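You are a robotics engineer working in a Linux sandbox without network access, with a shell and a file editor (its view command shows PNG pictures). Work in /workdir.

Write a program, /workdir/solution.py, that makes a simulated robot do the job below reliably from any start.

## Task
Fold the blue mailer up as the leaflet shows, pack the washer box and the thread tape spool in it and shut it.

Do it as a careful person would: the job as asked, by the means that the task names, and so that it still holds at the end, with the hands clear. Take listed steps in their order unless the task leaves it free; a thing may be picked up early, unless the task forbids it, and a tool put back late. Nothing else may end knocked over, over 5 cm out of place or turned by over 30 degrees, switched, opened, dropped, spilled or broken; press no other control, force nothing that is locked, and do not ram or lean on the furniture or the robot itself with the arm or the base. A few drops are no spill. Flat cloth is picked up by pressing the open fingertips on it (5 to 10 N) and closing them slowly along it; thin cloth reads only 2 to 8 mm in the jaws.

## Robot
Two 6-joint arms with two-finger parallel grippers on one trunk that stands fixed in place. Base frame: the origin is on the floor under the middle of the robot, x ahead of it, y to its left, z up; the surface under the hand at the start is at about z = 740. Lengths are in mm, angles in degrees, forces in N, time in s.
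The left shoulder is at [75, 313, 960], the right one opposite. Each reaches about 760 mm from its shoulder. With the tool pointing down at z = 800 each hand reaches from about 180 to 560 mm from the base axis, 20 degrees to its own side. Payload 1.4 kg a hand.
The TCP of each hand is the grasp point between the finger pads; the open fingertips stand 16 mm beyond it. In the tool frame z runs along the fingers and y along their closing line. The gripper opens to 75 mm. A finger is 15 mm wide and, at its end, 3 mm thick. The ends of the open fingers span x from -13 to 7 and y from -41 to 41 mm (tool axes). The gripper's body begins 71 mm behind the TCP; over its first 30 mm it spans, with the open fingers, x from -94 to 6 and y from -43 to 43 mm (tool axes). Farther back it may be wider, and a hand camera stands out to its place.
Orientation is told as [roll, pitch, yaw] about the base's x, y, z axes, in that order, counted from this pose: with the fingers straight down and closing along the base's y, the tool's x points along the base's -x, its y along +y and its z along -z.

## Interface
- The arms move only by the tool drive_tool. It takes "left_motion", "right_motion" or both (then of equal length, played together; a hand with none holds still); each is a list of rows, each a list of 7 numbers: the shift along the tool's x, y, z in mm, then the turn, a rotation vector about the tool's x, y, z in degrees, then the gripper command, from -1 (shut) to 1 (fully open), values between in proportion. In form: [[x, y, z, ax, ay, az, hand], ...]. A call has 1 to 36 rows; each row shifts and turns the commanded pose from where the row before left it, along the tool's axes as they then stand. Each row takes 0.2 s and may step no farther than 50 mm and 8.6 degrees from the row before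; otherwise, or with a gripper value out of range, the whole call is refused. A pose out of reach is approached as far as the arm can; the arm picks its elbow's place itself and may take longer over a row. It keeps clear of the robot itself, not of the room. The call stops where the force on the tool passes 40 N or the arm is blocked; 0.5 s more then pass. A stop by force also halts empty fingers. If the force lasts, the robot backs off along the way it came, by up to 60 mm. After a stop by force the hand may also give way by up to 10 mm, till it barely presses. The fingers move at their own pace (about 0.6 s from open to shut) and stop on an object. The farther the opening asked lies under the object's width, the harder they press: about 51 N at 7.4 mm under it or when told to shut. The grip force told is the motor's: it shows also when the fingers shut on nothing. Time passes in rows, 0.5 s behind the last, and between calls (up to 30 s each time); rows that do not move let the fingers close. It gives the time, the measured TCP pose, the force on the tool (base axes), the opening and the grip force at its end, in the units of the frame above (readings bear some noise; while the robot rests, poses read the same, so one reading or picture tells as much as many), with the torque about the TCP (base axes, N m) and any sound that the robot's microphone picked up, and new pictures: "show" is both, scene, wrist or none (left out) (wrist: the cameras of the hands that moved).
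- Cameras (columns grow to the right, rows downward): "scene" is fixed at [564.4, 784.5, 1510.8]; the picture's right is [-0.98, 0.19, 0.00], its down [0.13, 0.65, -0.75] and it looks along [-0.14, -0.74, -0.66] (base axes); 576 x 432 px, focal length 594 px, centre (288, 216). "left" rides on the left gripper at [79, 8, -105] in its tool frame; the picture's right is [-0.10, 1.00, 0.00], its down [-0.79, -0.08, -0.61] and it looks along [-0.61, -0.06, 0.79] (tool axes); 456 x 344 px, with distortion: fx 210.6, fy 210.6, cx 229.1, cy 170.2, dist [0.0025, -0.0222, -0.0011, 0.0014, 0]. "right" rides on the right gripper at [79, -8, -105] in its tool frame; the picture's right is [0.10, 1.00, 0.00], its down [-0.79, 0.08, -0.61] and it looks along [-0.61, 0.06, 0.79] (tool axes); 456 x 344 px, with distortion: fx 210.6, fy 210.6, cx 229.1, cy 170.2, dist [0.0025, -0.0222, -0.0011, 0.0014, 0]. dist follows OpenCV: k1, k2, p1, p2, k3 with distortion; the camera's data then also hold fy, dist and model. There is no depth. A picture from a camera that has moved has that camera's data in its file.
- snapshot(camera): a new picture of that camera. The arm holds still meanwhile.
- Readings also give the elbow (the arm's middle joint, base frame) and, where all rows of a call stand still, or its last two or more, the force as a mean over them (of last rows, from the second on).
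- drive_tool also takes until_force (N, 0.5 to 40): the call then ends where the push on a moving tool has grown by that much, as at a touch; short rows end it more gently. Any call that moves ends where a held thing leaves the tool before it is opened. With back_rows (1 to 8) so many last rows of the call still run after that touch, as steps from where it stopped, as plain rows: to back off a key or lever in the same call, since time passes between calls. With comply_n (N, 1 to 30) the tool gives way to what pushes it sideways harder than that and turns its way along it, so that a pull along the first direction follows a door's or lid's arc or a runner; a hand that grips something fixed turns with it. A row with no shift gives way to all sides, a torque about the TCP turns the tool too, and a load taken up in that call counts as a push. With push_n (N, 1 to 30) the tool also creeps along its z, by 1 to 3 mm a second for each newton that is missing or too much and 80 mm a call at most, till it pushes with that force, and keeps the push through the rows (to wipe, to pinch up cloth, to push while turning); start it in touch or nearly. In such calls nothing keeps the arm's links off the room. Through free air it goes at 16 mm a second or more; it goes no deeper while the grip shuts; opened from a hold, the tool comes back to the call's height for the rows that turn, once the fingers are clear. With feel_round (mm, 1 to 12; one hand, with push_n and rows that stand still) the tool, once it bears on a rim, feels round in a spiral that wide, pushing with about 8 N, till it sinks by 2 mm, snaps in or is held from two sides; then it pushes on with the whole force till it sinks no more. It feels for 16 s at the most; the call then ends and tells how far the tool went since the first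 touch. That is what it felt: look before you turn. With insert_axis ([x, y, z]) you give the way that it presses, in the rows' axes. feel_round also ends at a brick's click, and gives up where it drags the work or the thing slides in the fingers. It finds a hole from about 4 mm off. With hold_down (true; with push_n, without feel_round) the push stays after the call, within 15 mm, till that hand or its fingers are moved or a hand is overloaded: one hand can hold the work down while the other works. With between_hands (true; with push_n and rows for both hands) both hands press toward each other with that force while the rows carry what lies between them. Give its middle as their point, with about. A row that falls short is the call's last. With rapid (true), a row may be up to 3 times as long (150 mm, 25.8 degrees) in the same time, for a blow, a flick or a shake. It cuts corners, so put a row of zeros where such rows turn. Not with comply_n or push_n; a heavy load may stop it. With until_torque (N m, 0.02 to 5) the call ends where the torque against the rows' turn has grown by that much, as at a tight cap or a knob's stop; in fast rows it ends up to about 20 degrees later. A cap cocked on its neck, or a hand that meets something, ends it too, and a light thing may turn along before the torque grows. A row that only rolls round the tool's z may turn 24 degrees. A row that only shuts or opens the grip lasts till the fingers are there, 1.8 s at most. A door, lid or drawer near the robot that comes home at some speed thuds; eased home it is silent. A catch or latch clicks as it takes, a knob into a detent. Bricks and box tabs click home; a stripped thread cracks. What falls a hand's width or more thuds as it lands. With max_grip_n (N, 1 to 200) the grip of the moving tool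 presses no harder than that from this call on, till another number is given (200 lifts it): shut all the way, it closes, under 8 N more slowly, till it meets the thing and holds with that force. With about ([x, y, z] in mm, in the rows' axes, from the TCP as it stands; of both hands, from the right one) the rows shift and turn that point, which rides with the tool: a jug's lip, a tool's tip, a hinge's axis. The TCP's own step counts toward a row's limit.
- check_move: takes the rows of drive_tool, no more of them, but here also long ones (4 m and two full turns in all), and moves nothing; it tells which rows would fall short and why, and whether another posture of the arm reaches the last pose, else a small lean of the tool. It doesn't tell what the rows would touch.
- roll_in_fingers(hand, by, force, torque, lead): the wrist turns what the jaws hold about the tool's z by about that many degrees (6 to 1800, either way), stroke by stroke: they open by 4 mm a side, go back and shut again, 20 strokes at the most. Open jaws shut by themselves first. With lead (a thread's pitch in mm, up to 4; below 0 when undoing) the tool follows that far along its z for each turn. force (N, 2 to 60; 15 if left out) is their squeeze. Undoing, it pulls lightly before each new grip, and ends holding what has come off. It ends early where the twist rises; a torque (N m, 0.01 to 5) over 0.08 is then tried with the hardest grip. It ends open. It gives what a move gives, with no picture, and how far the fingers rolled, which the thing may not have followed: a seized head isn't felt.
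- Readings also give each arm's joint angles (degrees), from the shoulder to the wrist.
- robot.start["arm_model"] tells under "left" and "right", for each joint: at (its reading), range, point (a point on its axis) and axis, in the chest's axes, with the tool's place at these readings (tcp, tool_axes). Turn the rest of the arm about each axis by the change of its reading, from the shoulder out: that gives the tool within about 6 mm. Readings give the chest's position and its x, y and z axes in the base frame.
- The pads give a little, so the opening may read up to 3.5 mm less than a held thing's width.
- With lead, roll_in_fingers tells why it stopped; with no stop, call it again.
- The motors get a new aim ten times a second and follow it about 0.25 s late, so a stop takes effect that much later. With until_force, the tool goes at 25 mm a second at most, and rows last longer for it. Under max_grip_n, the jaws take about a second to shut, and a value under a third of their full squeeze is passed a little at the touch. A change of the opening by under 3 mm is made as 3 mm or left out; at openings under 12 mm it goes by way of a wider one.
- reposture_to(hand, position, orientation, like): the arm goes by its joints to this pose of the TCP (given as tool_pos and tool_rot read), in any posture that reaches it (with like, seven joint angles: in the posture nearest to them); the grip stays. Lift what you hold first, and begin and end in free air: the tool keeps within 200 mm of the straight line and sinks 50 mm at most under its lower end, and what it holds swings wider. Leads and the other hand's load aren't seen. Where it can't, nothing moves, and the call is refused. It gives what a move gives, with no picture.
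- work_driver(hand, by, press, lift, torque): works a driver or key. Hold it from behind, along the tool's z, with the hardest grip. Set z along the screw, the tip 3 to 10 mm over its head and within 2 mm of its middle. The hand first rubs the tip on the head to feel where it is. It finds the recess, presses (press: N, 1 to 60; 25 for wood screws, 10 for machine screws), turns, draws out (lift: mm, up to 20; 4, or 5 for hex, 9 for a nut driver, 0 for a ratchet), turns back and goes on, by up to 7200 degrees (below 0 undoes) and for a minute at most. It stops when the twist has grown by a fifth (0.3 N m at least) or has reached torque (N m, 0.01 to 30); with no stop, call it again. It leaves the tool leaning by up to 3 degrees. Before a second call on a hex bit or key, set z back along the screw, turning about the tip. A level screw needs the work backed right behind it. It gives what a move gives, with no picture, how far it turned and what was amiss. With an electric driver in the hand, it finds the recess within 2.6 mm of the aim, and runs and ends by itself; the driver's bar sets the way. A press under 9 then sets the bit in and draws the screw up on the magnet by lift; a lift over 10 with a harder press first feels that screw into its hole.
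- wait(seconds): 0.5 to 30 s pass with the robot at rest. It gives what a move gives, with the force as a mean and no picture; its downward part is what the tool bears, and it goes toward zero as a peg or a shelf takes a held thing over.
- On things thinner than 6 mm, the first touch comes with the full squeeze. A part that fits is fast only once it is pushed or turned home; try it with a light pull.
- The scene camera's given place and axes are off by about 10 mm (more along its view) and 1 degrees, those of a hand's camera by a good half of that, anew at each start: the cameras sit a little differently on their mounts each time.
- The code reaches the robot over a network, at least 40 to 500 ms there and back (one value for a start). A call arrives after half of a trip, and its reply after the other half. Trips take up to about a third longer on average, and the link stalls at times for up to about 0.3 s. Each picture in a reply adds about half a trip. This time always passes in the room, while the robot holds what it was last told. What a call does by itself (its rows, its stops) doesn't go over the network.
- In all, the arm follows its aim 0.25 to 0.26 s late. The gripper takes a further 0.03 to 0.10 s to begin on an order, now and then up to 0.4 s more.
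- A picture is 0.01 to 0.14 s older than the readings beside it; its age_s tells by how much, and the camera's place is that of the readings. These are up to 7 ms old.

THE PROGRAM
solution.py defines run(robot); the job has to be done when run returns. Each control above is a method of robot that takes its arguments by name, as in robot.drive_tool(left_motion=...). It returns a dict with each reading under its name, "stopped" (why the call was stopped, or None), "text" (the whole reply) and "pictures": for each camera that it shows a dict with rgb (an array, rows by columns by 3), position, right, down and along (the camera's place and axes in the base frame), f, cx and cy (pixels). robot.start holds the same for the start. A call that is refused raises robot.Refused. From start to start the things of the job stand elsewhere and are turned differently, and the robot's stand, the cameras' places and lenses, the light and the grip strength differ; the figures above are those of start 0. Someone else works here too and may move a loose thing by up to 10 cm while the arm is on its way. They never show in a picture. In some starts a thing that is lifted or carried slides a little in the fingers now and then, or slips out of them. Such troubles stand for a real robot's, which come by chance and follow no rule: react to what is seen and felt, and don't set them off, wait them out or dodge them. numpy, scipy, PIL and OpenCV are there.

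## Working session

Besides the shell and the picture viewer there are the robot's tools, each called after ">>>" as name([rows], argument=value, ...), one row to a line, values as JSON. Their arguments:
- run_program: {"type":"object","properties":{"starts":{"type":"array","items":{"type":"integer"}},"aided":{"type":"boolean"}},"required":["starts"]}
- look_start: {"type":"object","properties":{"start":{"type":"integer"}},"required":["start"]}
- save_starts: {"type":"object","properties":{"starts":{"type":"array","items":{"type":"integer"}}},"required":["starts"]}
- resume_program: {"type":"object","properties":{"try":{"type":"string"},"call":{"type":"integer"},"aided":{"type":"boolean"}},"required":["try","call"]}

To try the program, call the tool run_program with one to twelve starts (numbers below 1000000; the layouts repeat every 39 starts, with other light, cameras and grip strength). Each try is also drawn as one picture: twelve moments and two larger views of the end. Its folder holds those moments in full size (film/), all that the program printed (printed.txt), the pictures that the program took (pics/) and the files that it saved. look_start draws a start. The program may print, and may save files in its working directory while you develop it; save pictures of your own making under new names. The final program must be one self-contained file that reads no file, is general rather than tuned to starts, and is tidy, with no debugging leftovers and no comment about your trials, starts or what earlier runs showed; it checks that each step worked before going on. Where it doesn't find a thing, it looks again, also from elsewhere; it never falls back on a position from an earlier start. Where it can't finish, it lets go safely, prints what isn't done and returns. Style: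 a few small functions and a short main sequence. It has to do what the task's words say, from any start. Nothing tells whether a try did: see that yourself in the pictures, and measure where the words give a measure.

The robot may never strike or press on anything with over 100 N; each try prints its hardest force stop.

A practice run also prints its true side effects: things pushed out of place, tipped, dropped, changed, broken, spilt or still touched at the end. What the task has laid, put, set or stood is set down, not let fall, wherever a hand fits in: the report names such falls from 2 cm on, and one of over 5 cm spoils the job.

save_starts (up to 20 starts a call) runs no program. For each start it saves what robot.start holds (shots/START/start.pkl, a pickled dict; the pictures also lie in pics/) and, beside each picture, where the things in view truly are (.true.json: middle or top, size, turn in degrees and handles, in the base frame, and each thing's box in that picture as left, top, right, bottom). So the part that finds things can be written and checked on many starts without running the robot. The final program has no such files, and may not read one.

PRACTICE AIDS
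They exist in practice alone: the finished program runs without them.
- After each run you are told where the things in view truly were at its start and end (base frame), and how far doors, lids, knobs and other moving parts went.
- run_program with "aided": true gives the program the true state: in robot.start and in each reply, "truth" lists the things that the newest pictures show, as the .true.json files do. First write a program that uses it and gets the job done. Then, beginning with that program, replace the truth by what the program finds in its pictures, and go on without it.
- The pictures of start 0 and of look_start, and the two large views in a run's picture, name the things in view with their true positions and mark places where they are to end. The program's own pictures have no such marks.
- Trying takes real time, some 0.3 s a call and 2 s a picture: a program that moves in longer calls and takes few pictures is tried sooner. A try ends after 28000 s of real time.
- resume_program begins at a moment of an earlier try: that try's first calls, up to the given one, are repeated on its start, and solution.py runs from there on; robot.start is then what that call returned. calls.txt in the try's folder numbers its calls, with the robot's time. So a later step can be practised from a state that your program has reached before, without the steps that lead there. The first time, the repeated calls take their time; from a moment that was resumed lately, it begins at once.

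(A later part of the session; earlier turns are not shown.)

```bash
cd /workdir; ls dev; ls runs | tail -15; wc -l dev/*.py
```

```text
chk.py
core.py
dry.py
e1.py
e10.py
e11.py
e12.py
e13.py
e14.py
e15.py
e16.py
e17.py
e18.py
e19.py
e2.py
e20.py
e21.py
e22.py
e23.py
e24.py
e25.py
e3.py
e4.py
e5.py
e6.py
e7.py
e8.py
e9.py
feas.py
fing.py
fing2.py
flatfit.py
ik.py
kin.py
kit.py
lib0.py
lib1.py
mk.sh
model.py
mont.py
ops.py
ops_old.py
plot.py
s1.py
t1.py
t10.py
t11.py
t12.py
t2.py
t3.py
t4.py
t5.py
t6.py
t7.py
t8.py
t9.py
vm.py
028_start0
029_start0
030_start0
031_start0
032_start0
033_start0
034_start0
035_start0
036_start0
037_start0
038_start0
039_start0
040_start0
041_start0
042_start0
   38 dev/chk.py
  158 dev/core.py
   42 dev/dry.py
   22 dev/e1.py
   15 dev/e10.py
   15 dev/e11.py
    5 dev/e12.py
    5 dev/e13.py
    5 dev/e14.py
    5 dev/e15.py
    3 dev/e16.py
    7 dev/e17.py
   12 dev/e18.py
   12 dev/e19.py
   24 dev/e2.py
    9 dev/e20.py
   14 dev/e21.py
   15 dev/e22.py
   13 dev/e23.py
    3 dev/e24.py
    4 dev/e25.py
   17 dev/e3.py
   21 dev/e4.py
   16 dev/e5.py
   11 dev/e6.py
   17 dev/e7.py
   17 dev/e8.py
   20 dev/e9.py
   28 dev/feas.py
   20 dev/fing.py
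   42 dev/fing2.py
   67 dev/flatfit.py
   39 dev/ik.py
   15 dev/kin.py
  154 dev/kit.py
   41 dev/lib0.py
  130 dev/lib1.py
   50 dev/model.py
   15 dev/mont.py
  162 dev/ops.py
   55 dev/ops_old.py
   20 dev/plot.py
   17 dev/s1.py
   18 dev/t1.py
    5 dev/t10.py
    8 dev/t11.py
   16 dev/t12.py
   36 dev/t2.py
    7 dev/t3.py
   28 dev/t4.py
   10 dev/t5.py
   20 dev/t6.py
   19 dev/t7.py
   12 dev/t8.py
    2 dev/t9.py
   12 dev/vm.py
 1593 total
```

```bash
cd /workdir/dev; cat core.py model.py
```

```text
import cv2
import numpy as np
from numpy.linalg import inv, norm
from scipy.ndimage import map_coordinates
from scipy.spatial.transform import Rotation

TABLE = 740.0
UP = np.array([0, 0, 1.0])


# ---------------------------------------------------------------- geometry

def sin(degrees):
    return np.sin(np.radians(degrees))


def cos(degrees):
    return np.cos(np.radians(degrees))


def unit(v):
    return np.asarray(v, float) / norm(v)


def turn(axis, degrees):
    return cv2.Rodrigues(np.radians(degrees) * np.asarray(axis, float))[0]


def rotvec(R):
    return Rotation.from_matrix(R).as_rotvec(degrees=True)


def frame(R=np.eye(3), p=(0, 0, 0)):
    T = np.eye(4)
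    T[:3, :3], T[:3, 3] = R, p
    return T


def twist(v):
    """The frame shifted by v[:3] (mm) and turned by the rotation vector v[3:] (degrees)."""
    return frame(turn(v[3:], 1), v[:3])


def apply(T, points):
    return np.asarray(points, float) @ T[:3, :3].T + T[:3, 3]


def pointing(z, x):
    """The orientation with the fingers along z and the camera's side toward x."""
    z = unit(z)
    x = unit(x - z * np.dot(x, z))
    return np.c_[x, np.cross(z, x), z]


# ---------------------------------------------------------------- arms

SIDE = {"left": 1, "right": -1}
JOINT_RANGE = np.array([[-148, 173], [-88, 118], [2, 175], [-88, 88], [2, 178], [-118, 118]], float)
JOINT_STIFFNESS = np.radians([80, 80, 80, 10, 10, 10]) * 1000      # N mm per degree
JOINT_LAG = np.array([.2, .65, .6, .3, .3, .35])                   # degrees that friction holds a joint back
TIP = frame(p=[0, 0, 16])                                          # the fingertips' frame in the tool's


def forward(hand, q):
    """The fingertip frame at the joint angles q, and its Jacobian (mm and radians per radian)."""
    s = SIDE[hand]
    chain = (([0, 0, -s], q[0], [20, 0, 0]), ([0, 1, 0], q[1], [0, 0, 264]), ([0, 1, 0], q[2] - 90, [245, 0, 60]),
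             ([0, 1, 0], q[3], [74, 0, 0]), ([0, 0, s], q[4] - 90, [0, 0, 0]), ([-s, 0, 0], q[5], [182.3, 0, -44]))
    R, p, axes, points = np.eye(3), np.array([60, 300 * s, 960.]), [], []
    for axis, angle, link in chain:
        axes.append(R @ axis)
        points.append(p)
        R = R @ turn(axis, angle)
        p = p + R @ link
    return frame(R @ [[0, 0, 1], [0, 1, 0], [-1, 0, 0]], p), np.c_[np.cross(axes, p - np.array(points)), axes].T


def inverse(hand, T):
    """The joint angles that put the fingertip frame at T."""
    s, fore = SIDE[hand], np.hypot(245, 60)
    w = apply(T, [-44, 0, -182.3]) - [60, 300 * s, 960]
    heading = np.degrees(np.arctan2(w[1], w[0]))
    R = turn(UP, -heading) @ T[:3, :3]
    pitch = 90 - np.degrees(np.arctan2(R[0, 2], -R[2, 2]))
    swing = np.degrees(np.arcsin(R[1, 2]))
    R = (turn([0, 1, 0], pitch) @ turn(UP, swing)).T @ R
    r, z = np.hypot(w[0], w[1]) - 20 - 74 * cos(pitch), w[2] + 74 * sin(pitch)
    bend = np.arccos(np.clip((r * r + z * z - 264 ** 2 - fore ** 2) / (2 * 264 * fore), -1, 1))
    lean = np.degrees(np.arctan2(r, z) - np.arctan2(fore * np.sin(bend), 264 + fore * np.cos(bend)))
    elbow = np.degrees(bend + np.arctan2(60, 245))
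    return np.array([-s * heading, lean, elbow, pitch - lean - elbow + 90, 90 + s * swing,
                     -s * np.degrees(np.arctan2(R[2, 1], R[1, 1]))])


def leeway(hand, T):
    """How many degrees the joints keep from their ends, and the elbow from being stretched, at T."""
    q = inverse(hand, T)
    return min((q - JOINT_RANGE[:, 0]).min(), (JOINT_RANGE[:, 1] - q).min(), (q[2] - 22) / 2)


class Aim:
    """Where the fingertips are to be, how far open, and the force and torque (N mm) that they are to exert."""

    def __init__(self, pose, gap=None, force=(0, 0, 0), torque=(0, 0, 0), pace=30):
        self.pose, self.gap, self.load, self.pace = pose, gap, np.r_[force, torque].astype(float), pace


class Arm:
    """Turns aims into rows, making up for the joints' misreading, friction and softness."""

    def __init__(self, hand, reply):
        self.hand, self.misreading, self.lead = hand, np.zeros(6), np.zeros(6)
        self.read(reply)
        self.restart(min(self.opening, 75))

    def read(self, reply):
        R = Rotation.from_euler("xyz", reply[self.hand + "_tool_rot"], degrees=True).as_matrix()
        self.reading = frame(R @ np.diag([-1, 1, -1]), reply[self.hand + "_tool_pos"]) @ TIP
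        self.q = inverse(self.hand, self.reading)
        self.opening, self.squeeze = reply[self.hand + "_opening"], reply[self.hand + "_grasp_force"]

    def restart(self, gap):
        self.command, self.wanted = self.reading, self.q
        self.aim = Aim(self.pose(), gap)

    def pose(self):
        return forward(self.hand, self.q + self.misreading)[0]

    def count(self, aim):
        """How many rows the way to this aim takes."""
        a, b = self.aim, aim
        swing = abs(inverse(self.hand, b.pose) - inverse(self.hand, a.pose))
        turned = max(norm(rotvec(a.pose[:3, :3].T @ b.pose[:3, :3])), swing[4:].max())
        return int(max(norm(b.pose[:3, 3] - a.pose[:3, 3]) / b.pace, turned / min(7, b.pace / 2),
                       norm(b.load[:3] - a.load[:3]) / 3)) + 1

    def rows(self, aim, count):
        a, b, rows = self.aim, aim, []
        b.gap = a.gap if b.gap is None else b.gap
        qa, qb = inverse(self.hand, a.pose), inverse(self.hand, b.pose)
        for t in np.arange(1, count + 1) / count:
            q = qa + t * (qb - qa) - self.misreading
            self.lead = np.clip(self.lead + 4 * (q - self.wanted), -JOINT_LAG, JOINT_LAG)
            strain = forward(self.hand, q)[1].T @ (a.load + t * (b.load - a.load)) / JOINT_STIFFNESS
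            step = TIP @ inv(self.command) @ forward(self.hand, q + self.lead + strain)[0] @ inv(TIP)
            step = np.r_[step[:3, 3], rotvec(step[:3, :3])]
            step /= max(1, norm(step[:3]) / 49, norm(step[3:]) / 8.5)
            self.command, self.wanted = self.command @ inv(TIP) @ twist(step) @ TIP, q
            rows.append([*map(float, step), float(np.clip((a.gap + t * (b.gap - a.gap)) / 37.5 - 1, -1, 1))])
        self.aim = b
        return rows

    def exerted(self):
        """The force at the fingertips, from how far the joints are held back."""
        held = inverse(self.hand, self.command) - self.lead - self.q
        weight = 1 / (JOINT_LAG * JOINT_STIFFNESS)
        J = forward(self.hand, self.q)[1][:3].T
        return np.linalg.lstsq(J * weight[:, None], held / JOINT_LAG, rcond=None)[0]
THICK = 3.0


def mirrored(points):
    return [(-x, y) for x, y in points[::-1]]


def build_panels():
    """name -> (parent, point on the crease, crease axis, outline), in the flat blank's frame."""
    def whole(half):
        return half + mirrored(half)
    panels = {
        "base": (None, None, None, whole([(88.2, -53.9), (88.2, 53.9)])),
        "front": ("base", (0, -53.9), (-1, 0), whole([(0.1, -100.9), (5.5, -102.4), (9.5, -106.4), (11, -111.9),
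                                                      (85, -111.9), (85, -53.9)])),
        "back": ("base", (0, 53.9), (1, 0), whole([(85, 53.9), (85, 111.9)])),
        "lid": ("back", (0, 111.9), (1, 0), whole([(77, 111.9), (77, 216.6)])),
        "flap": ("lid", (0, 216.6), (1, 0), whole([(73, 216.6), (73, 244), (71, 254), (65.4, 262.4), (57, 268),
                                                   (47, 270)])),
    }
    ear = [(85, 57.5), (131, 57.5), (134.6, 61), (134.6, 94), (110, 108), (85, 110)]
    sides = {
        "outer": ("base", 88.2, [(88.2, -54.5), (146.2, -54.5), (146.2, 54.5), (88.2, 54.5)]),
        "top": ("outer", 146.2, [(146.2, -51), (153.2, -51), (153.2, 51), (146.2, 51)]),
        "inner": ("top", 153.2, [(153.2, -51), (208, -48), (208, 48), (153.2, 51)]),
        "fear": ("front", 85, [(x, -y) for x, y in ear[::-1]]),
        "bear": ("back", 85, ear),
        "wing": ("lid", 77, [(77, 114), (87, 117), (97, 123), (108, 133), (118, 146), (126, 160), (126, 193),
                             (77, 210)]),
    }
    for side, sign in (("R", 1), ("L", -1)):
        for name, (parent, x, outline) in sides.items():
            panels[name + side] = (parent + side if parent in sides else parent, (sign * x, 0), (0, -sign),
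                                   outline if sign > 0 else mirrored(outline))
    return panels


PANELS = build_panels()


def panel_frames(angles):
    """Where each panel's flat coordinates lie in the base panel's frame, at these crease angles."""
    frames = {}
    for name, (parent, point, axis, _) in PANELS.items():
        if parent is None:
            frames[name] = np.eye(4)
        else:
            R, p = turn([*axis, 0], angles.get(name, 0)), np.array([*point, THICK / 2])
            frames[name] = frames[parent] @ frame(R, p - R @ p)
    return frames
```

```bash
cd /workdir/dev; cat kit.py ops.py e25.py mk.sh
```

```text
import pickle, os
from scipy.optimize import least_squares
np.set_printoptions(precision=1,suppress=True,linewidth=200)
def pix(p,X):
    x=X[...,0]/X[...,2]; y=X[...,1]/X[...,2]
    if 'dist' in p:
        k1,k2,p1,p2,k3=p['dist']; r2=np.minimum(x*x+y*y,2.2); g=1+k1*r2+k2*r2**2+k3*r2**3
        x,y=x*g+2*p1*x*y+p2*(r2+2*x*x), y*g+p1*(r2+2*y*y)+2*p2*x*y
    return np.stack([p['cx']+p['f']*x,p['cy']+p.get('fy',p['f'])*y],-1)
tf=apply
def se3(v): return frame(Rotation.from_rotvec(v[3:]).as_matrix(),v[:3])
NOM={'left':se3([79.2,7.7,-104.2,-0.4964,-0.5475,1.6017]),'right':se3([79.2,-7.8,-104.4,-0.5337,-0.4839,1.4153])}
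def fingerpts(half=37.5):
    ZA=np.array([14,8,0,-10,-20,-30,-40.]); ZB=np.array([13,8,0,-10,-20,-30,-40.])
    A=[3.42,4.5,5.92,7.65,11.58,15.82,19.99];B=[-6.64,-12.42,-20.61,-28.76,-37.15,-45.61,-54.0]; P=[];D=[];O=[]
    for s in(-1,1):
        for z in np.arange(14,-40,-2.):
            f=lambda z:np.array([6,s*(half+np.interp(-z,-ZA,A)),z]); P.append(f(z));D.append(f(z-1)-f(z));O.append([0,s,0])
        for z in np.arange(13,-40,-2.):
            f=lambda z:np.array([np.interp(-z,-ZB,B),s*(half+2.54*(16-z)/56),z]); P.append(f(z));D.append(f(z-1)-f(z));O.append([0,-s,0])
        for y in (1,1.5,2,1,1.5,2): P.append([6,s*(half+y),16]);D.append([0,1,0]);O.append([0,0,1])
    return np.array(P),np.array(D),np.array(O,float)
def calib(p,h):
    P,D,O=fingerpts(); v=np.zeros(6); PR=np.r_[[1/5.]*3,[1/.01]*3]
    img=cv2.GaussianBlur(p['rgb'].astype(np.float32).max(-1),(0,0),.6)
    for W in (25,25,15,8,4,3,2,2):
        Ci=inv(NOM[h]@se3(v)); u=pix(p,tf(Ci,P)); e=pix(p,tf(Ci,P+.3*D))-u
        n=np.c_[e[:,1],-e[:,0]]; n/=np.linalg.norm(n,axis=1)[:,None]; n*=np.sign(((pix(p,tf(Ci,P+O*.3))-u)*n).sum(1))[:,None]
        s=np.arange(-W-3,W+3.1,.5); U=u[:,None]+s[None,:,None]*n[:,None]; q=map_coordinates(img,[U[...,1],U[...,0]],order=1,mode='nearest')
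        g=(q[:,7:-5]-q[:,5:-7])*(q[:,12:]>q[:,:-12]*1.4+10)*(q[:,:-12]<100); i=g.argmax(1); ii=np.clip(i,1,g.shape[1]-2)
        a_,b_,c_=[g[np.arange(len(i)),ii+k] for k in(-1,0,1)]; r=s[6:-6][i]+np.clip(.25*(a_-c_)/np.minimum(a_-2*b_+c_,-1e-6),-.25,.25)
        m=u+r[:,None]*n; ok=g.max(1)>6
        res=lambda v:((pix(p,tf(inv(NOM[h]@se3(v)),P))-m)*n).sum(1)
        for it in range(4):
            r=res(v); J=np.stack([(res(v+np.eye(6)[j]*1e-4)-r)/1e-4 for j in range(6)],1); w=ok/(1+(r/(W/(3+it)))**2)/max(1,W/3)**2
            v=v-np.linalg.solve(J.T@(J*w[:,None])+np.diag(PR**2),J.T@(w*r)+PR**2*v)
    print('calib',h,v*[1,1,1,57,57,57],ok.sum(),'%.2f'%np.median(abs(r[ok])))
    return NOM[h]@se3(v)
def samples():
    polys=[np.array(v[3],np.float32) for v in PANELS.values()]
    P=[];N=[]
    for q in polys:
        for a,b in zip(q,np.roll(q,-1,0)):
            L=np.linalg.norm(b-a); d=(b-a)/L; n=np.array([d[1],-d[0]])
            k=int(L//4)
            for t in (np.arange(k)+.5)/max(k,1):
                x=a+t*(b-a)
                if all(cv2.pointPolygonTest(r,tuple(map(float,x+n*s)),False)<0 for r in polys for s in(1.5,6)): P.append([*x,THICK]);N.append([*n,0])
    return np.array(P),np.array(N)
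def flatfit(p,C,sig=(25,15,8,4,3,3)):
    P,N=samples()
    f=cv2.GaussianBlur(p['rgb'].astype(np.float32),(0,0),.6); b=(f[...,2]-f[...,0])/(f[...,2]+f[...,0]+20); d=f[...,2]-f[...,0]
    for W in sig:
      for rep in range(2):
        Ci=inv(C); X=tf(Ci,P); u=pix(p,X); e=pix(p,tf(Ci,P+np.cross([0,0,1],N)*.5))-u
        n=np.c_[e[:,1],-e[:,0]]; n/=np.linalg.norm(n,axis=1)[:,None]; n*=np.sign(((pix(p,tf(Ci,P+N*.5))-u)*n).sum(1))[:,None]
        s=np.arange(-W-3,W+3.1,.5); U=u[:,None]+s[None,:,None]*n[:,None]
        v=map_coordinates(b,[U[...,1],U[...,0]],order=1,cval=np.nan); dv=map_coordinates(d,[U[...,1],U[...,0]],order=1,cval=np.nan)
        ok=(v[:,:-12]>.12)&(v[:,12:]<-.08); g=np.where(ok,np.nan_to_num(dv[:,5:-7]-dv[:,7:-5]),0)*np.exp(-(s[6:-6]/W)**2/2)
        i=g.argmax(1); good=(g.max(1)>3)&(X[:,2]>20); r=s[6:-6][i]
        ii=np.clip(i,1,g.shape[1]-2); a_,b_,c_=[g[np.arange(len(i)),ii+k] for k in(-1,0,1)]; r=r+np.clip(.25*(a_-c_)/np.minimum(a_-2*b_+c_,-1e-6),-.25,.25)
        J=np.stack([((pix(p,tf(inv(C@se3(np.eye(6)[k]*h)),P))-u)*n).sum(1)/h for k,h in enumerate([.1]*3+[1e-4]*3)],1)
        w=good*1.
        for it in range(5):
            x=np.linalg.solve(J.T@(J*w[:,None])+np.diag([1e-2]*3+[300]*3)*W/3,J.T@(w*r)); w=good/(1+((r-J@x)/(W/4))**2)
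        C=C@se3(x)
    return C,good.sum(),np.median(abs((r-J@x)[good]))
short=lambda n:n.replace('blue mailer ','').replace('right ','R').replace('left ','L').replace(' wall','').replace('wall ','').replace(' ','')
NAMES={S+a:b+S for S in 'LR' for a,b in (('frontear','fear'),('backear','bear'),('outer','outer'),('top','top'),('inner','inner'),('lidwing','wing'))}|{'tuckflap':'flap','lidflap':'flap'}
class Bot:
    def __init__(s,robot):
        s.r=robot; s.last=robot.start; s.n=0; s.L=Arm('left',s.last); s.R=Arm('right',s.last); s.ang={}; s.mount=dict(NOM); s.M=np.eye(4); s.tilt=0; s.truth(s.last); s.log=[]
    def truth(s,rep):
        s.fresh=set()
        for t in rep.get('truth') or []:
            if 'now' in t: s.ang[NAMES.get(short(t['name']),short(t['name']))]=t['now']; s.fresh.add(NAMES.get(short(t['name']),short(t['name'])))
            if t['name']=='blue mailer': s.Mt=frame(turn(UP,t['yaw']),[*t['centre'][:2],740]); s.tm=t
        if s.n==0: s.M=s.Mt
    def hinges(s):
        print('      ',' '.join('%s=%.0f'%kv+'?'*(kv[0] not in s.fresh) for kv in sorted(s.ang.items()) if abs(kv[1])>2.5),s.tm['centre'],s.tm['yaw'],s.tm['tilt'],flush=True)
    def see(s,cam='scene'):
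        s.n+=1; rep=s.r.snapshot(camera=cam); s.truth(rep); s.hinges(); s.keep(rep); return rep['pictures'][cam]
    def look(s,tag=''):
        f=set()
        for c in ('left','right','scene'):
            s.n+=1; rep=s.r.snapshot(camera=c); s.truth(rep); f|=s.fresh; s.keep(rep)
        s.fresh=f; print('look',tag,s.n); s.hinges(); s.M=s.Mt; s.save(s.n,True)
    def wait(s,t): s.n+=1; s.hear(s.r.wait(seconds=t))
    def hear(s,rep):
        for l in rep['text'].split('\n'):
            if l and not l.startswith(('time_s','left_','right_','chest','left joints','right joints')): print('  TEXT',s.n,l[:150],[k for k in rep if not k.startswith(('left_','right_','chest'))])
    def keep(s,rep):
        for c,p in rep['pictures'].items():
            pickle.dump(dict(cam=c,pic=p,q={a.hand:a.q for a in(s.L,s.R)},mis={a.hand:a.misreading for a in(s.L,s.R)},op={a.hand:a.opening for a in(s.L,s.R)},mount=s.mount,ang=dict(s.ang),fresh=set(s.fresh),tm=s.tm),open('v%03d_%s.pkl'%(s.n,c),'wb'))
    def move(s,ways,tag='',**k):
        n=max(len(w) for w in ways.values()); rows={a:[] for a in ways}
        for i in range(n):
            aims={a:w[min(i,len(w)-1)] for a,w in ways.items()}; c=max(a.count(m) for a,m in aims.items())
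            for a,m in aims.items():
                if leeway(a.hand,m.pose)<0: print('  !leeway',a.hand,inverse(a.hand,m.pose))
                rows[a]+=a.rows(m,c)
        N=len(next(iter(rows.values())))
        for i in range(0,N,36):
            kk=dict(k)
            if i+36<N: kk.pop('show',None)
            s.last=s.r.drive_tool(**{a.hand+'_motion':r[i:i+36] for a,r in rows.items()},**kk); s.n+=1
            for a in(s.L,s.R): a.read(s.last)
            s.hear(s.last)
            bad=[(k_,v) for k_,v in s.last.items() if 'out of reach' in k_]
            if s.last['stopped'] or bad:
                print('  !!',s.last['stopped'],bad)
                old={a:a.aim for a in(s.L,s.R)}
                for a in (s.L,s.R): a.restart(a.aim.gap)
                if 'left the tool' in str(s.last['stopped']): return s.move({a:[old[a]] for a in old},tag,**k)
                for a in (s.L,s.R): s.rep(a,'STOP')
                s.see(); raise SystemExit
        if tag is not None:
            s.rep(next(iter(ways)),tag)
        if k.get('show'): s.truth(s.last); s.hinges(); s.keep(s.last)
        s.save(s.n,True)
    def rep(s,a,tag):
        T=inv(s.M)@a.pose(); W=inv(s.M)@a.aim.pose
        print('#%d'%s.n,tag,a.hand[0],'p',T[:3,3],'e',T[:3,3]-W[:3,3],'r',rotvec(T[:3,:3]@W[:3,:3].T).round(),'F',s.M[:3,:3].T@a.exerted(),'o',a.opening,'g',a.squeeze,flush=True)
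    def at(s,p,R,gap=None,force=(0,0,0),torque=(0,0,0),pace=30): return Aim(s.M@frame(R,p),gap,s.M[:3,:3]@force,s.M[:3,:3]@torque,pace)
    def go(s,a,*aims,**k): s.move({a:list(aims)},**k)
    def parked(s,a): return Aim(frame(pointing([0,0,-1],[-1,0,0]),[270,360*SIDE[a.hand],930]),75,pace=45)
    def park(s,*arms): s.move({a:[Aim(frame(a.aim.pose[:3,:3],[*a.aim.pose[:2,3],max(a.aim.pose[2,3],900)])),s.parked(a)] for a in arms},tag=None)
    def calibrate(s,arms):
        V=[]
        for a in arms:
            d=s.M[:2,3]-[60,300*SIDE[a.hand]]; H=turn(UP,np.degrees(np.arctan2(d[1],d[0])))
            for i,(p,z,x) in enumerate((([-10,0,130],[.1,0,-1],[-1,0,0]),([0,-20,90],[.1,-.45,-1],[-.4,1,0]),([0,20,90],[.1,.45,-1],[-.4,-1,0]),([-20,0,80],[.5,0,-1],[-1,0,0]))):
                s.go(a,Aim(frame(H@pointing(z,x),s.M[:3,3]+H@p),75,pace=45),tag=None); s.n+=1; rep=s.r.snapshot(camera=a.hand); pic=rep['pictures'][a.hand]; s.keep(rep)
                if i==0: s.mount[a.hand]=calib(pic,a.hand)
                C,n,r=flatfit(pic,inv(s.M)@a.pose()@inv(TIP)@s.mount[a.hand])
                if n>80: V.append((a,a.q,C@inv(s.mount[a.hand])@TIP))
            s.park(a)
        def res(v):
            M=s.M@twist([*v[12:14],0,0,0,v[14]]); o=[]
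            for a,q,m in V:
                D=inv(forward(a.hand,q+v[(a is s.R)*6:][:6])[0])@M@m; o+=[*D[:3,3],*rotvec(D[:3,:3])*4]
            return np.r_[o,v[:12]/1.5,v[12:]*[2,2,3]]
        r=least_squares(res,np.zeros(15),loss='soft_l1'); v=r.x; print('offsets',v,len(V),'rms %.1f'%r.fun[:-15].std())
        s.L.misreading,s.R.misreading=v[:6],v[6:12]
        for a in(s.L,s.R): a.aim.pose=forward(a.hand,a.wanted+a.misreading)[0]
    def save(s,name,quiet=False):
        r,s.r=s.r,None; pickle.dump((dict({k:v for k,v in s.__dict__.items() if k!='hinges'},L=s.L.__dict__|{'aim':s.L.aim.__dict__},R=s.R.__dict__|{'aim':s.R.aim.__dict__},last=None)),open('st_%s.pkl'%name,'wb')); s.r=r
        if not quiet: print('== saved',name,'call',s.n)
def resume(robot,path):
    d=pickle.load(open('/workdir/runs/'+path,'rb')); b=Bot.__new__(Bot); b.__dict__=d; b.r=robot; b.last=robot.start
    for k in 'LR':
        a=Arm.__new__(Arm); a.__dict__=d[k]; m=Aim.__new__(Aim); m.__dict__=a.aim; a.aim=m; setattr(b,k,a)
    b.ang={NAMES.get(k,k):v for k,v in b.ang.items()}; b.fresh=set()
    return b
HAND={1:'R',-1:'L'}
def aim(F,p,wrist,camera,gap=0,other=None,force=(0,0,0),torque=(0,0,0),pace=20):
    A=F[:3,:3]; R=pointing(-A@wrist,A@camera); p=apply(F,p)
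    if other is not None: p=p+R[:,1]*np.sign(R[:,1]@A@other)*gap/2
    return Aim(frame(R,p),gap,A@force,np.linalg.det(A)*A@torque,pace)
def back_off(a,d,gap=None,pace=35): return Aim(a.pose@frame(p=[0,0,-d]),a.gap if gap is None else gap,pace=pace)
def shifted(a,d,gap=None,pace=35): return Aim(frame(p=d)@a.pose,a.gap if gap is None else gap,pace=pace)
def sided(M,s): return M@np.diag([s,1,1,1])
def walled(M,s,w,th): return sided(M,s)@frame(np.array([[1,0,0],[0,-w*sin(th),w*cos(th)],[0,cos(th),sin(th)]]),[0,w*53.9,1.5])
arm=lambda b,s:getattr(b,HAND[s])
def home(M,s): return aim(sided(M,s),[190,-50,150],[.62,-.2,.75],[0,-1,0],75,pace=40)
def go_home(b,s,*via): b.go(arm(b,s),*via,home(b.W,s),tag=None)
def hold(b,a,F,p,wrist,camera,N=10):
    at=lambda z,**k:aim(F,[*p,z],wrist,camera,**k)
    b.go(a,shifted(at(12),[0,0,110]),at(30),at(9),at(5,force=[0,0,-N]),tag='hold')
ray=lambda a:np.array([0,-cos(a),sin(a)])
def swing(b,top=116):
    L,R,M=b.L,b.R,b.M; x=-48
    hold(b,R,M,[55,84],[.3,.68,.66],[1,0,0],N=11)
    def hook(al,F=0):
        n=np.array([0,sin(al),cos(al)])
        return aim(M,np.array([x,53.9,1.5])+165.8*ray(al)-1.5*n-25*ray(max(al,55)),ray(55),[-1,0,0],55,UP,F*n,pace=14)
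    a=hook(0); o=lambda d,**k:shifted(a,M[:3,:3]@d,**k)
    b.go(L,shifted(aim(M,[x,-110,0],ray(80),[-1,0,0],55),[0,0,150],pace=40),o([0,-28,45]),o([0,-28,-6],pace=15),o([0,0,-6],pace=10),*[hook(al,.6+al/130) for al in np.linspace(10,top,10)],tag='top')
    b.wait(3); b.go(L,hook(100),hook(85),hook(72),tag=None)
    b.go(R,shifted(R.aim,[0,0,6],pace=8),back_off(shifted(R.aim,[0,0,12]),60),home(b.W,1),tag=None)
def wall_grip(M,s,th,gap=0,press=0,T=0,tilt=38,pace=14):
    F=walled(M,s,-1,th); down=F[:3,:3].T@[0,0,-press]
    return aim(F,[44,0,34],[sin(tilt),0,cos(tilt)],[1,0,0],gap,force=down,torque=np.array([-T,0,0])+np.cross([0,0,-34],down),pace=pace)
def tipped(M,al): return M@frame(p=[0,53.9,1.5])@frame(turn([-1,0,0],al))@frame(p=[0,-53.9,-1.5])
def lower(b,tilt=24):
    L,M,W=b.L,b.M,b.W@frame(turn(UP,24)); G=lambda M,th,**k:wall_grip(M,-1,th,tilt=tilt,**k)
    g=lambda al,phi,**k:G(tipped(M,al),phi-al,**k)
    b.go(L,g(66,64,gap=55),g(66,64,gap=20),g(66,64),g(66,64),tag='pinch')
    b.go(L,*[g(al,62,press=1) for al in (50,35,20)],g(0,65,press=2,T=100),g(0,85,press=2,T=130),tag='low')
    D=inv(M)@W; v=np.r_[D[:3,3],rotvec(D[:3,:3])]
    b.go(L,*[G(M@twist(v*t),85,press=2,T=130) for t in (.25,.5,.75,1)],tag='carry')
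    b.go(L,*[G(W,th,press=1+th/50,T=2.1*th) for th in (100,115,128,140)],show='both',tag='top'); b.wait(11)
    b.M=b.W@frame(turn(UP,-10)); b.go(L,G(W,115,T=100,press=1),G(W,88,press=1),G(b.M,88,press=1),G(b.M,85),tag=None); leave(b,-1)
def overfold_back(b,top=140):
    a=b.R; M=b.M; rest=max(b.ang['back'],47)
    def at(th,gap=0,T=0,out=0,pace=14):
        F=walled(M,1,1,th); down=F[:3,:3].T@[0,0,-T/108-1*(T>0)]
        return aim(F,[104+out,0,33+out/4],[sin(30),0,cos(30)],[-1,0,0],gap,force=down,torque=np.array([-T,0,0])+np.cross([0,0,-33],down),pace=pace)
    t0=rest+10
    b.go(a,at(80,45,out=90,pace=40),at(t0,45,out=45,pace=30),at(t0,45,pace=20),at(t0),at(t0),tag='pinch')
    b.go(a,*[at(th,T=4*(th-max(rest,th/2))) for th in np.linspace(t0+15,top,5)],show='both',tag='top'); b.wait(11)
    b.go(a,at(110,T=100),at(84),at(84,30),at(84,30,out=45,pace=30),at(84,30,out=90,pace=40),home(b.W,1),tag=None)
def take(b,s):
    a=arm(b,s); g=wall_grip(b.M,s,b.ang['front'],gap=36,pace=20)
    b.go(a,shifted(back_off(g,70),[0,0,50],pace=40),back_off(g,45),g,wall_grip(b.M,s,b.ang['front']),wall_grip(b.M,s,88,press=1),wall_grip(b.W,s,88,press=2),tag='take'); b.M=b.W
def leave(b,s):
    a=arm(b,s); g=wall_grip(b.M,s,85,gap=30)
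    go_home(b,s,Aim(a.aim.pose),Aim(a.aim.pose,30),back_off(g,45),shifted(back_off(g,70),[0,0,50]))
def ear(b,s,w,top=150):
    a=arm(b,s); F=walled(b.M,s,w,b.ang['back'] if w>0 else 88); r=36
    def at(th,f=0,o=0,up=0,pace=14):
        n=np.array([-sin(th),cos(th),0]); c=np.array([85+r*cos(th),r*sin(th),np.interp(th,[60,130],[17,17 if w<0 else 8])])-(5+o)*n
        return aim(F,c,[sin(35),np.interp(th,[0,60,150],[-.05,0.05,.45]),cos(35)],[-1,0,0],0,force=f*n-[0,0,f*.35*(th>95)],pace=pace)
    b.go(a,back_off(at(0,o=12),90,pace=40),back_off(at(0,o=12),40),at(0,o=12),*[at(th,f=th/62) for th in np.linspace(20,top,7)],show='both',tag='ear'); b.wait(6)
    b.go(a,at(top-25,f=1),at(105),at(85,o=8),back_off(at(85,o=8),80),tag=None)
u2=lambda a:np.array([cos(a),0,sin(a)])
def chain(al,ga,d=32): return np.array([88.2,0,1.5])+58*u2(al)+7*u2(al+ga/2)+d*u2(al+ga)+2*u2(al+ga-90)
def hem_aim(F,p,tau,gap,force=(0,0,0),pace=12,lean=32):
    w=u2(90-tau)
    return aim(F,p,w*cos(lean)+[0,-sin(lean),0],[0,-1,0],gap,u2(-tau),force,pace=pace)
def roll(b,s,stages,**k):
    F=sided(b.M,s)
    for ga,r,d in stages:
        P,Q=chain(90,ga,d),np.array([90,0,r]); d=P-Q
        b.go(arm(b,s),hem_aim(F,P,np.degrees(np.arctan2(d[2],-d[0])),norm(d),[-1.2*(ga<90),0,-ga/50]),tag='roll%d'%ga,**k)
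def raise_side(b,s):
    a,h=arm(b,s),arm(b,-s); F=sided(b.M,s)
    rolled=lambda t:b.M@frame(p=[-s*88.2,0,8*t])@frame(turn([0,-s,0],15*t))@frame(p=[s*88.2,0,0])
    b.go(h,wall_grip(rolled(.5),-s,88),wall_grip(rolled(1),-s,88),tag=None)
    P=chain(20,15,40)
    b.go(a,hem_aim(F,P+[70,0,25],58,0,pace=40),hem_aim(F,P+[40,0,-4],58,0,pace=25),hem_aim(F,P,58,0,pace=20),tag=None)
    b.go(h,wall_grip(rolled(.5),-s,88),wall_grip(b.M,-s,88,press=3),tag=None)
    b.go(a,*[hem_aim(F,chain(al,ga,42),55,g,al/80*u2(al+ga+90)) for al,ga,g in ((36,14,0),(52,15,20),(68,16,40),(84,20,54))],tag='raise')
def lid_aim(M,s,th,gap,out=0,pace=20): return aim(walled(M,s,1,th),[62+out,0,112+out/3],[sin(70),0,cos(70)],[0,0,1],gap,pace=pace)
def steady_lid(b,s):
    b.go(arm(b,s),lid_aim(b.M,s,88,70,out=95,pace=40),lid_aim(b.M,s,80,70,out=80),lid_aim(b.M,s,80,70),lid_aim(b.M,s,84,8),lid_aim(b.M,s,92,8),show='both',tag='lid')
def hem_pinch(b,s):
    a=arm(b,s); F=sided(b.M,s)
    at=lambda g,z,f=1,pace=12:hem_aim(F,[86.7-g if g else 83,0,z],0,g,[0,f/4,-f],pace=pace)
    b.go(a,at(30,24),at(36,15),at(38,4,3),show='wrist',tag='floor',max_grip_n=12)
    z=apply(inv(F),a.pose()[:3,3])[2]+5
    b.go(a,at(38,z,0),show='wrist',tag='up')
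    b.go(a,at(24,z,0),at(12,z,0),at(0,z,0),at(0,z,0),at(0,z,0),show='wrist',tag='pinch')
    for n in (20,30,45):
        if a.opening>11: b.go(a,at(0,z,0),at(0,z,0),show='wrist',tag='pinch%d'%n,max_grip_n=n)
    b.go(a,at(0,z,20),show='wrist',tag='down'); b.wait(2); b.see(a.hand)
    b.go(a,at(0,z,8),at(18,z,4),show='wrist',tag='18')
    b.go(a,hem_aim(F,[38,0,14],0,66),hem_aim(F,[38,0,85],0,66,pace=25),tag=None,max_grip_n=200)
def ridge(b,s):
    a=arm(b,s); F=sided(b.M,s)
    top=lambda z,f=0,pace=20:aim(F,[80,0,z],[0,-sin(14),cos(14)],[1,0,0],0,force=[0,f/8,-f],pace=pace)
    b.go(a,top(85),top(63,2,10),top(61,24),show='wrist',tag='ridge'); b.wait(1.5)
    go_home(b,s,top(62,2),top(100))
def free_lid(b,s):
    go_home(b,s,lid_aim(b.M,s,88,60),lid_aim(b.M,s,88,60,out=95,pace=30))
ROLL=((45,50,40),(70,48,40),(100,45,39),(115,42,38),(130,38,37),(145,33,36),(160,30,32))
def tab(b):
    a=b.ang
    for S in 'LR':
        al,be,ga=a['outer'+S],a['top'+S],a['inner'+S]; p=np.array([88.2,0,1.5])+58*u2(al)+7*u2(al+be)+58.9*u2(al+be+ga); print('   '+S+' %.1f %.1f %.1f x %.1f z %.2f'%(al,be,ga,p[0],p[2]),end='')
    print(' back',a['back'],'front',a['front'],b.last['time_s'],b.tm['centre'],b.tm['yaw'])
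def lidded(M,s,la): return walled(M@frame(p=[0,0,58]),s,1,90+la)
def flapped(M,s,la,ph): return lidded(M,s,la)@frame(turn([-1,0,0],ph),[0,0,104.7])
TILT=65; FT=55
def lid_grip(M,s,la,gap=0,out=0,press=0,pace=20):
    w=u2(90-TILT); return aim(lidded(M,s,la),[59,0,28]+out*w,w,[0,0,-1],gap,force=[0,0,-press],pace=pace)
def flap_grip(M,s,la,ph,gap=0,out=0,press=0,pace=20):
    w=u2(90-45); F=flapped(M,s,la,ph); return aim(F,[44,0,22]+out*w,w,[1,0,0],gap,force=F[:3,:3].T@[0,0,-press],pace=pace)
def lean(b): return b.ang['lid']+b.ang['back']-90
def grasped(b,h,pose):
    b.holder=h.hand; b.grip=inv(pose)@b.M; follow(b)
def follow(b):
    T=(b.L if b.holder=='left' else b.R).pose()@b.grip
    b.M=frame(turn(UP,np.degrees(np.arctan2(T[1,0],T[0,0]))),[*T[:2,3],740])
def work(b,a,*aims,**k):
    h=b.L if a is b.R else b.R; base=h.aim.load-getattr(h,'bracing',0); ways=[]
    for m in aims:
        F=m.load[:3]; Fh=F*[1,1,0]; p=m.pose[:3,3]; q=apply(inv(b.M),p)
        h.bracing=-np.r_[Fh,np.cross(p-h.aim.pose[:3,3],Fh)+np.cross(b.M[:3,1]*(q[1]-54),F-Fh)]
        ways.append(Aim(h.aim.pose,None,*np.split(base+h.bracing,2),pace=m.pace))
    b.move({a:list(aims),h:ways},**k); follow(b)
def hold_lid(b,s):
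    g=lambda la=lean(b),*a,**k:lid_grip(b.M,s,la,*a,**k); h=arm(b,s)
    b.go(h,g(gap=56,out=125,pace=40),g(gap=56,pace=25),g(),g(0,press=3),g(0,press=3),tag='lid',max_grip_n=200); grasped(b,h,h.aim.pose)
def hold_flap(b,s):
    g=lambda *a,**k:flap_grip(b.M,s,lean(b),b.ang['flap'],*a,**k); h=arm(b,s)
    b.go(h,g(40,out=70,pace=40),g(40),g(),g(press=5),g(press=5),tag='flapgrip',max_grip_n=200); grasped(b,h,h.aim.pose)
def release(b,s,d,gap=36):
    a=arm(b,s); o=Aim(a.aim.pose,gap); go_home(b,s,Aim(a.aim.pose),o,back_off(o,d))
def wing(b,s,top=160):
    a=arm(b,s)
    def at(th,gap=0,o=0,r=35,pace=14,f=0):
        n=np.array([-sin(th),cos(th),0]); c=np.array([77+r*cos(th),r*sin(th),np.interp(th,[90,150],[48,36])])-(1.5+o+np.interp(th,[0,80,100],[4,3,0]))*n
        if gap is None: gap=c[1]+2
        return aim(lidded(b.M,s,lean(b)),c,[sin(TILT),np.interp(th,[0,60,95,135],[.14,.25,.25,.05]),cos(TILT)],[0,0,-1],gap,[0,-1,0],force=f*n*[1,th<100,0],pace=pace)
    work(b,a,back_off(at(0,o=14),50,pace=40),at(0,o=14,pace=20),at(20,f=.9),at(40,f=1.7),show='wrist',tag='w40')
    work(b,a,at(60,f=2.3),at(78,46,f=2.9),show='wrist',tag='w78')
    work(b,a,at(95,46,f=3.3),at(115,41,f=3),at(135,29,f=2),show='wrist',tag='w135')
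    work(b,a,at(150,None,r=32),at(top,None,r=31),show='wrist',tag='wing'); b.wait(6)
    work(b,a,at(135,32,f=1),at(110,43),at(85,46,o=6),back_off(at(85,46,o=6),45),home(b.W,s),tag=None)
def flap(b,s=1,top=104):
    a=arm(b,s)
    def at(ph,o=0,f=0,pace=14):
        n=np.array([0,cos(ph),-sin(ph)]); c=np.array([30,40*sin(ph),104.7+40*cos(ph)])-(1.5+o+np.interp(ph,[0,90],[4,4]))*n
        return aim(lidded(b.M,s,lean(b)),c,[sin(FT),np.interp(ph,[0,90],[.06,.3]),cos(FT)],[1,0,0],0,force=f*n,pace=pace)
    work(b,a,back_off(at(0,o=14),55,pace=40),at(0,o=14,pace=20),*[at(ph,f=ph/20) for ph in (20,40)],show='wrist',tag='f40')
    work(b,a,*[at(ph,f=ph/21) for ph in (58,75)],show='wrist',tag='f75')
    work(b,a,*[at(ph,f=ph/23) for ph in (90,top)],show='wrist',tag='flap'); b.wait(9); b.see(a.hand)
    work(b,a,at(80,f=2),at(55,o=8),back_off(at(55,o=8),60),home(b.W,s),tag=None)
def straddle(M,s,la,ph,d=(28,30),extra=0,f=0,pace=12,lift=0):
    I=np.eye(4); P=apply(flapped(I,1,la,ph),[0,-1.5,d[0]]); Q=apply(lidded(I,1,la),[0,-1.5,104.7-d[1]]); c=Q-P
    if c[2]<0: c=np.array([0,norm(c),0])
    w=unit([0,-c[2],c[1]])
    return aim(sided(M,s),P+c/2+lift*w,w+[.15,0,0],[1,0,0],norm(c)+extra,force=[0,0,-f],pace=pace)
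def lidst(b):
    a=b.ang; print('      ',' '.join('%s=%.0f'%(k,a[k])+'?'*(k not in b.fresh) for k in ('lid','flap','wingL','wingR','back')),b.tm['centre'],b.tm['yaw'],b.tm['tilt'],'M',b.M[:2,3],'%.1f'%np.degrees(np.arctan2(b.M[1,0],b.M[0,0])),b.last['time_s'])
def run(robot):
    b=resume(robot,'040_start0/st_two.pkl'); b.hinges=lambda:lidst(b)
    hold_lid(b,-1); wing(b,1); b.see('right'); flap(b); release(b,-1,125); b.look('flap'); b.save('flap')
    hold_flap(b,1); wing(b,-1); release(b,1,70); b.look('wings'); b.save('wings')
#!/bin/bash
cd /workdir/dev; cat core.py model.py kit.py "$@" > ../solution.py; python3 -c "import ast;ast.parse(open('../solution.py').read())"
```

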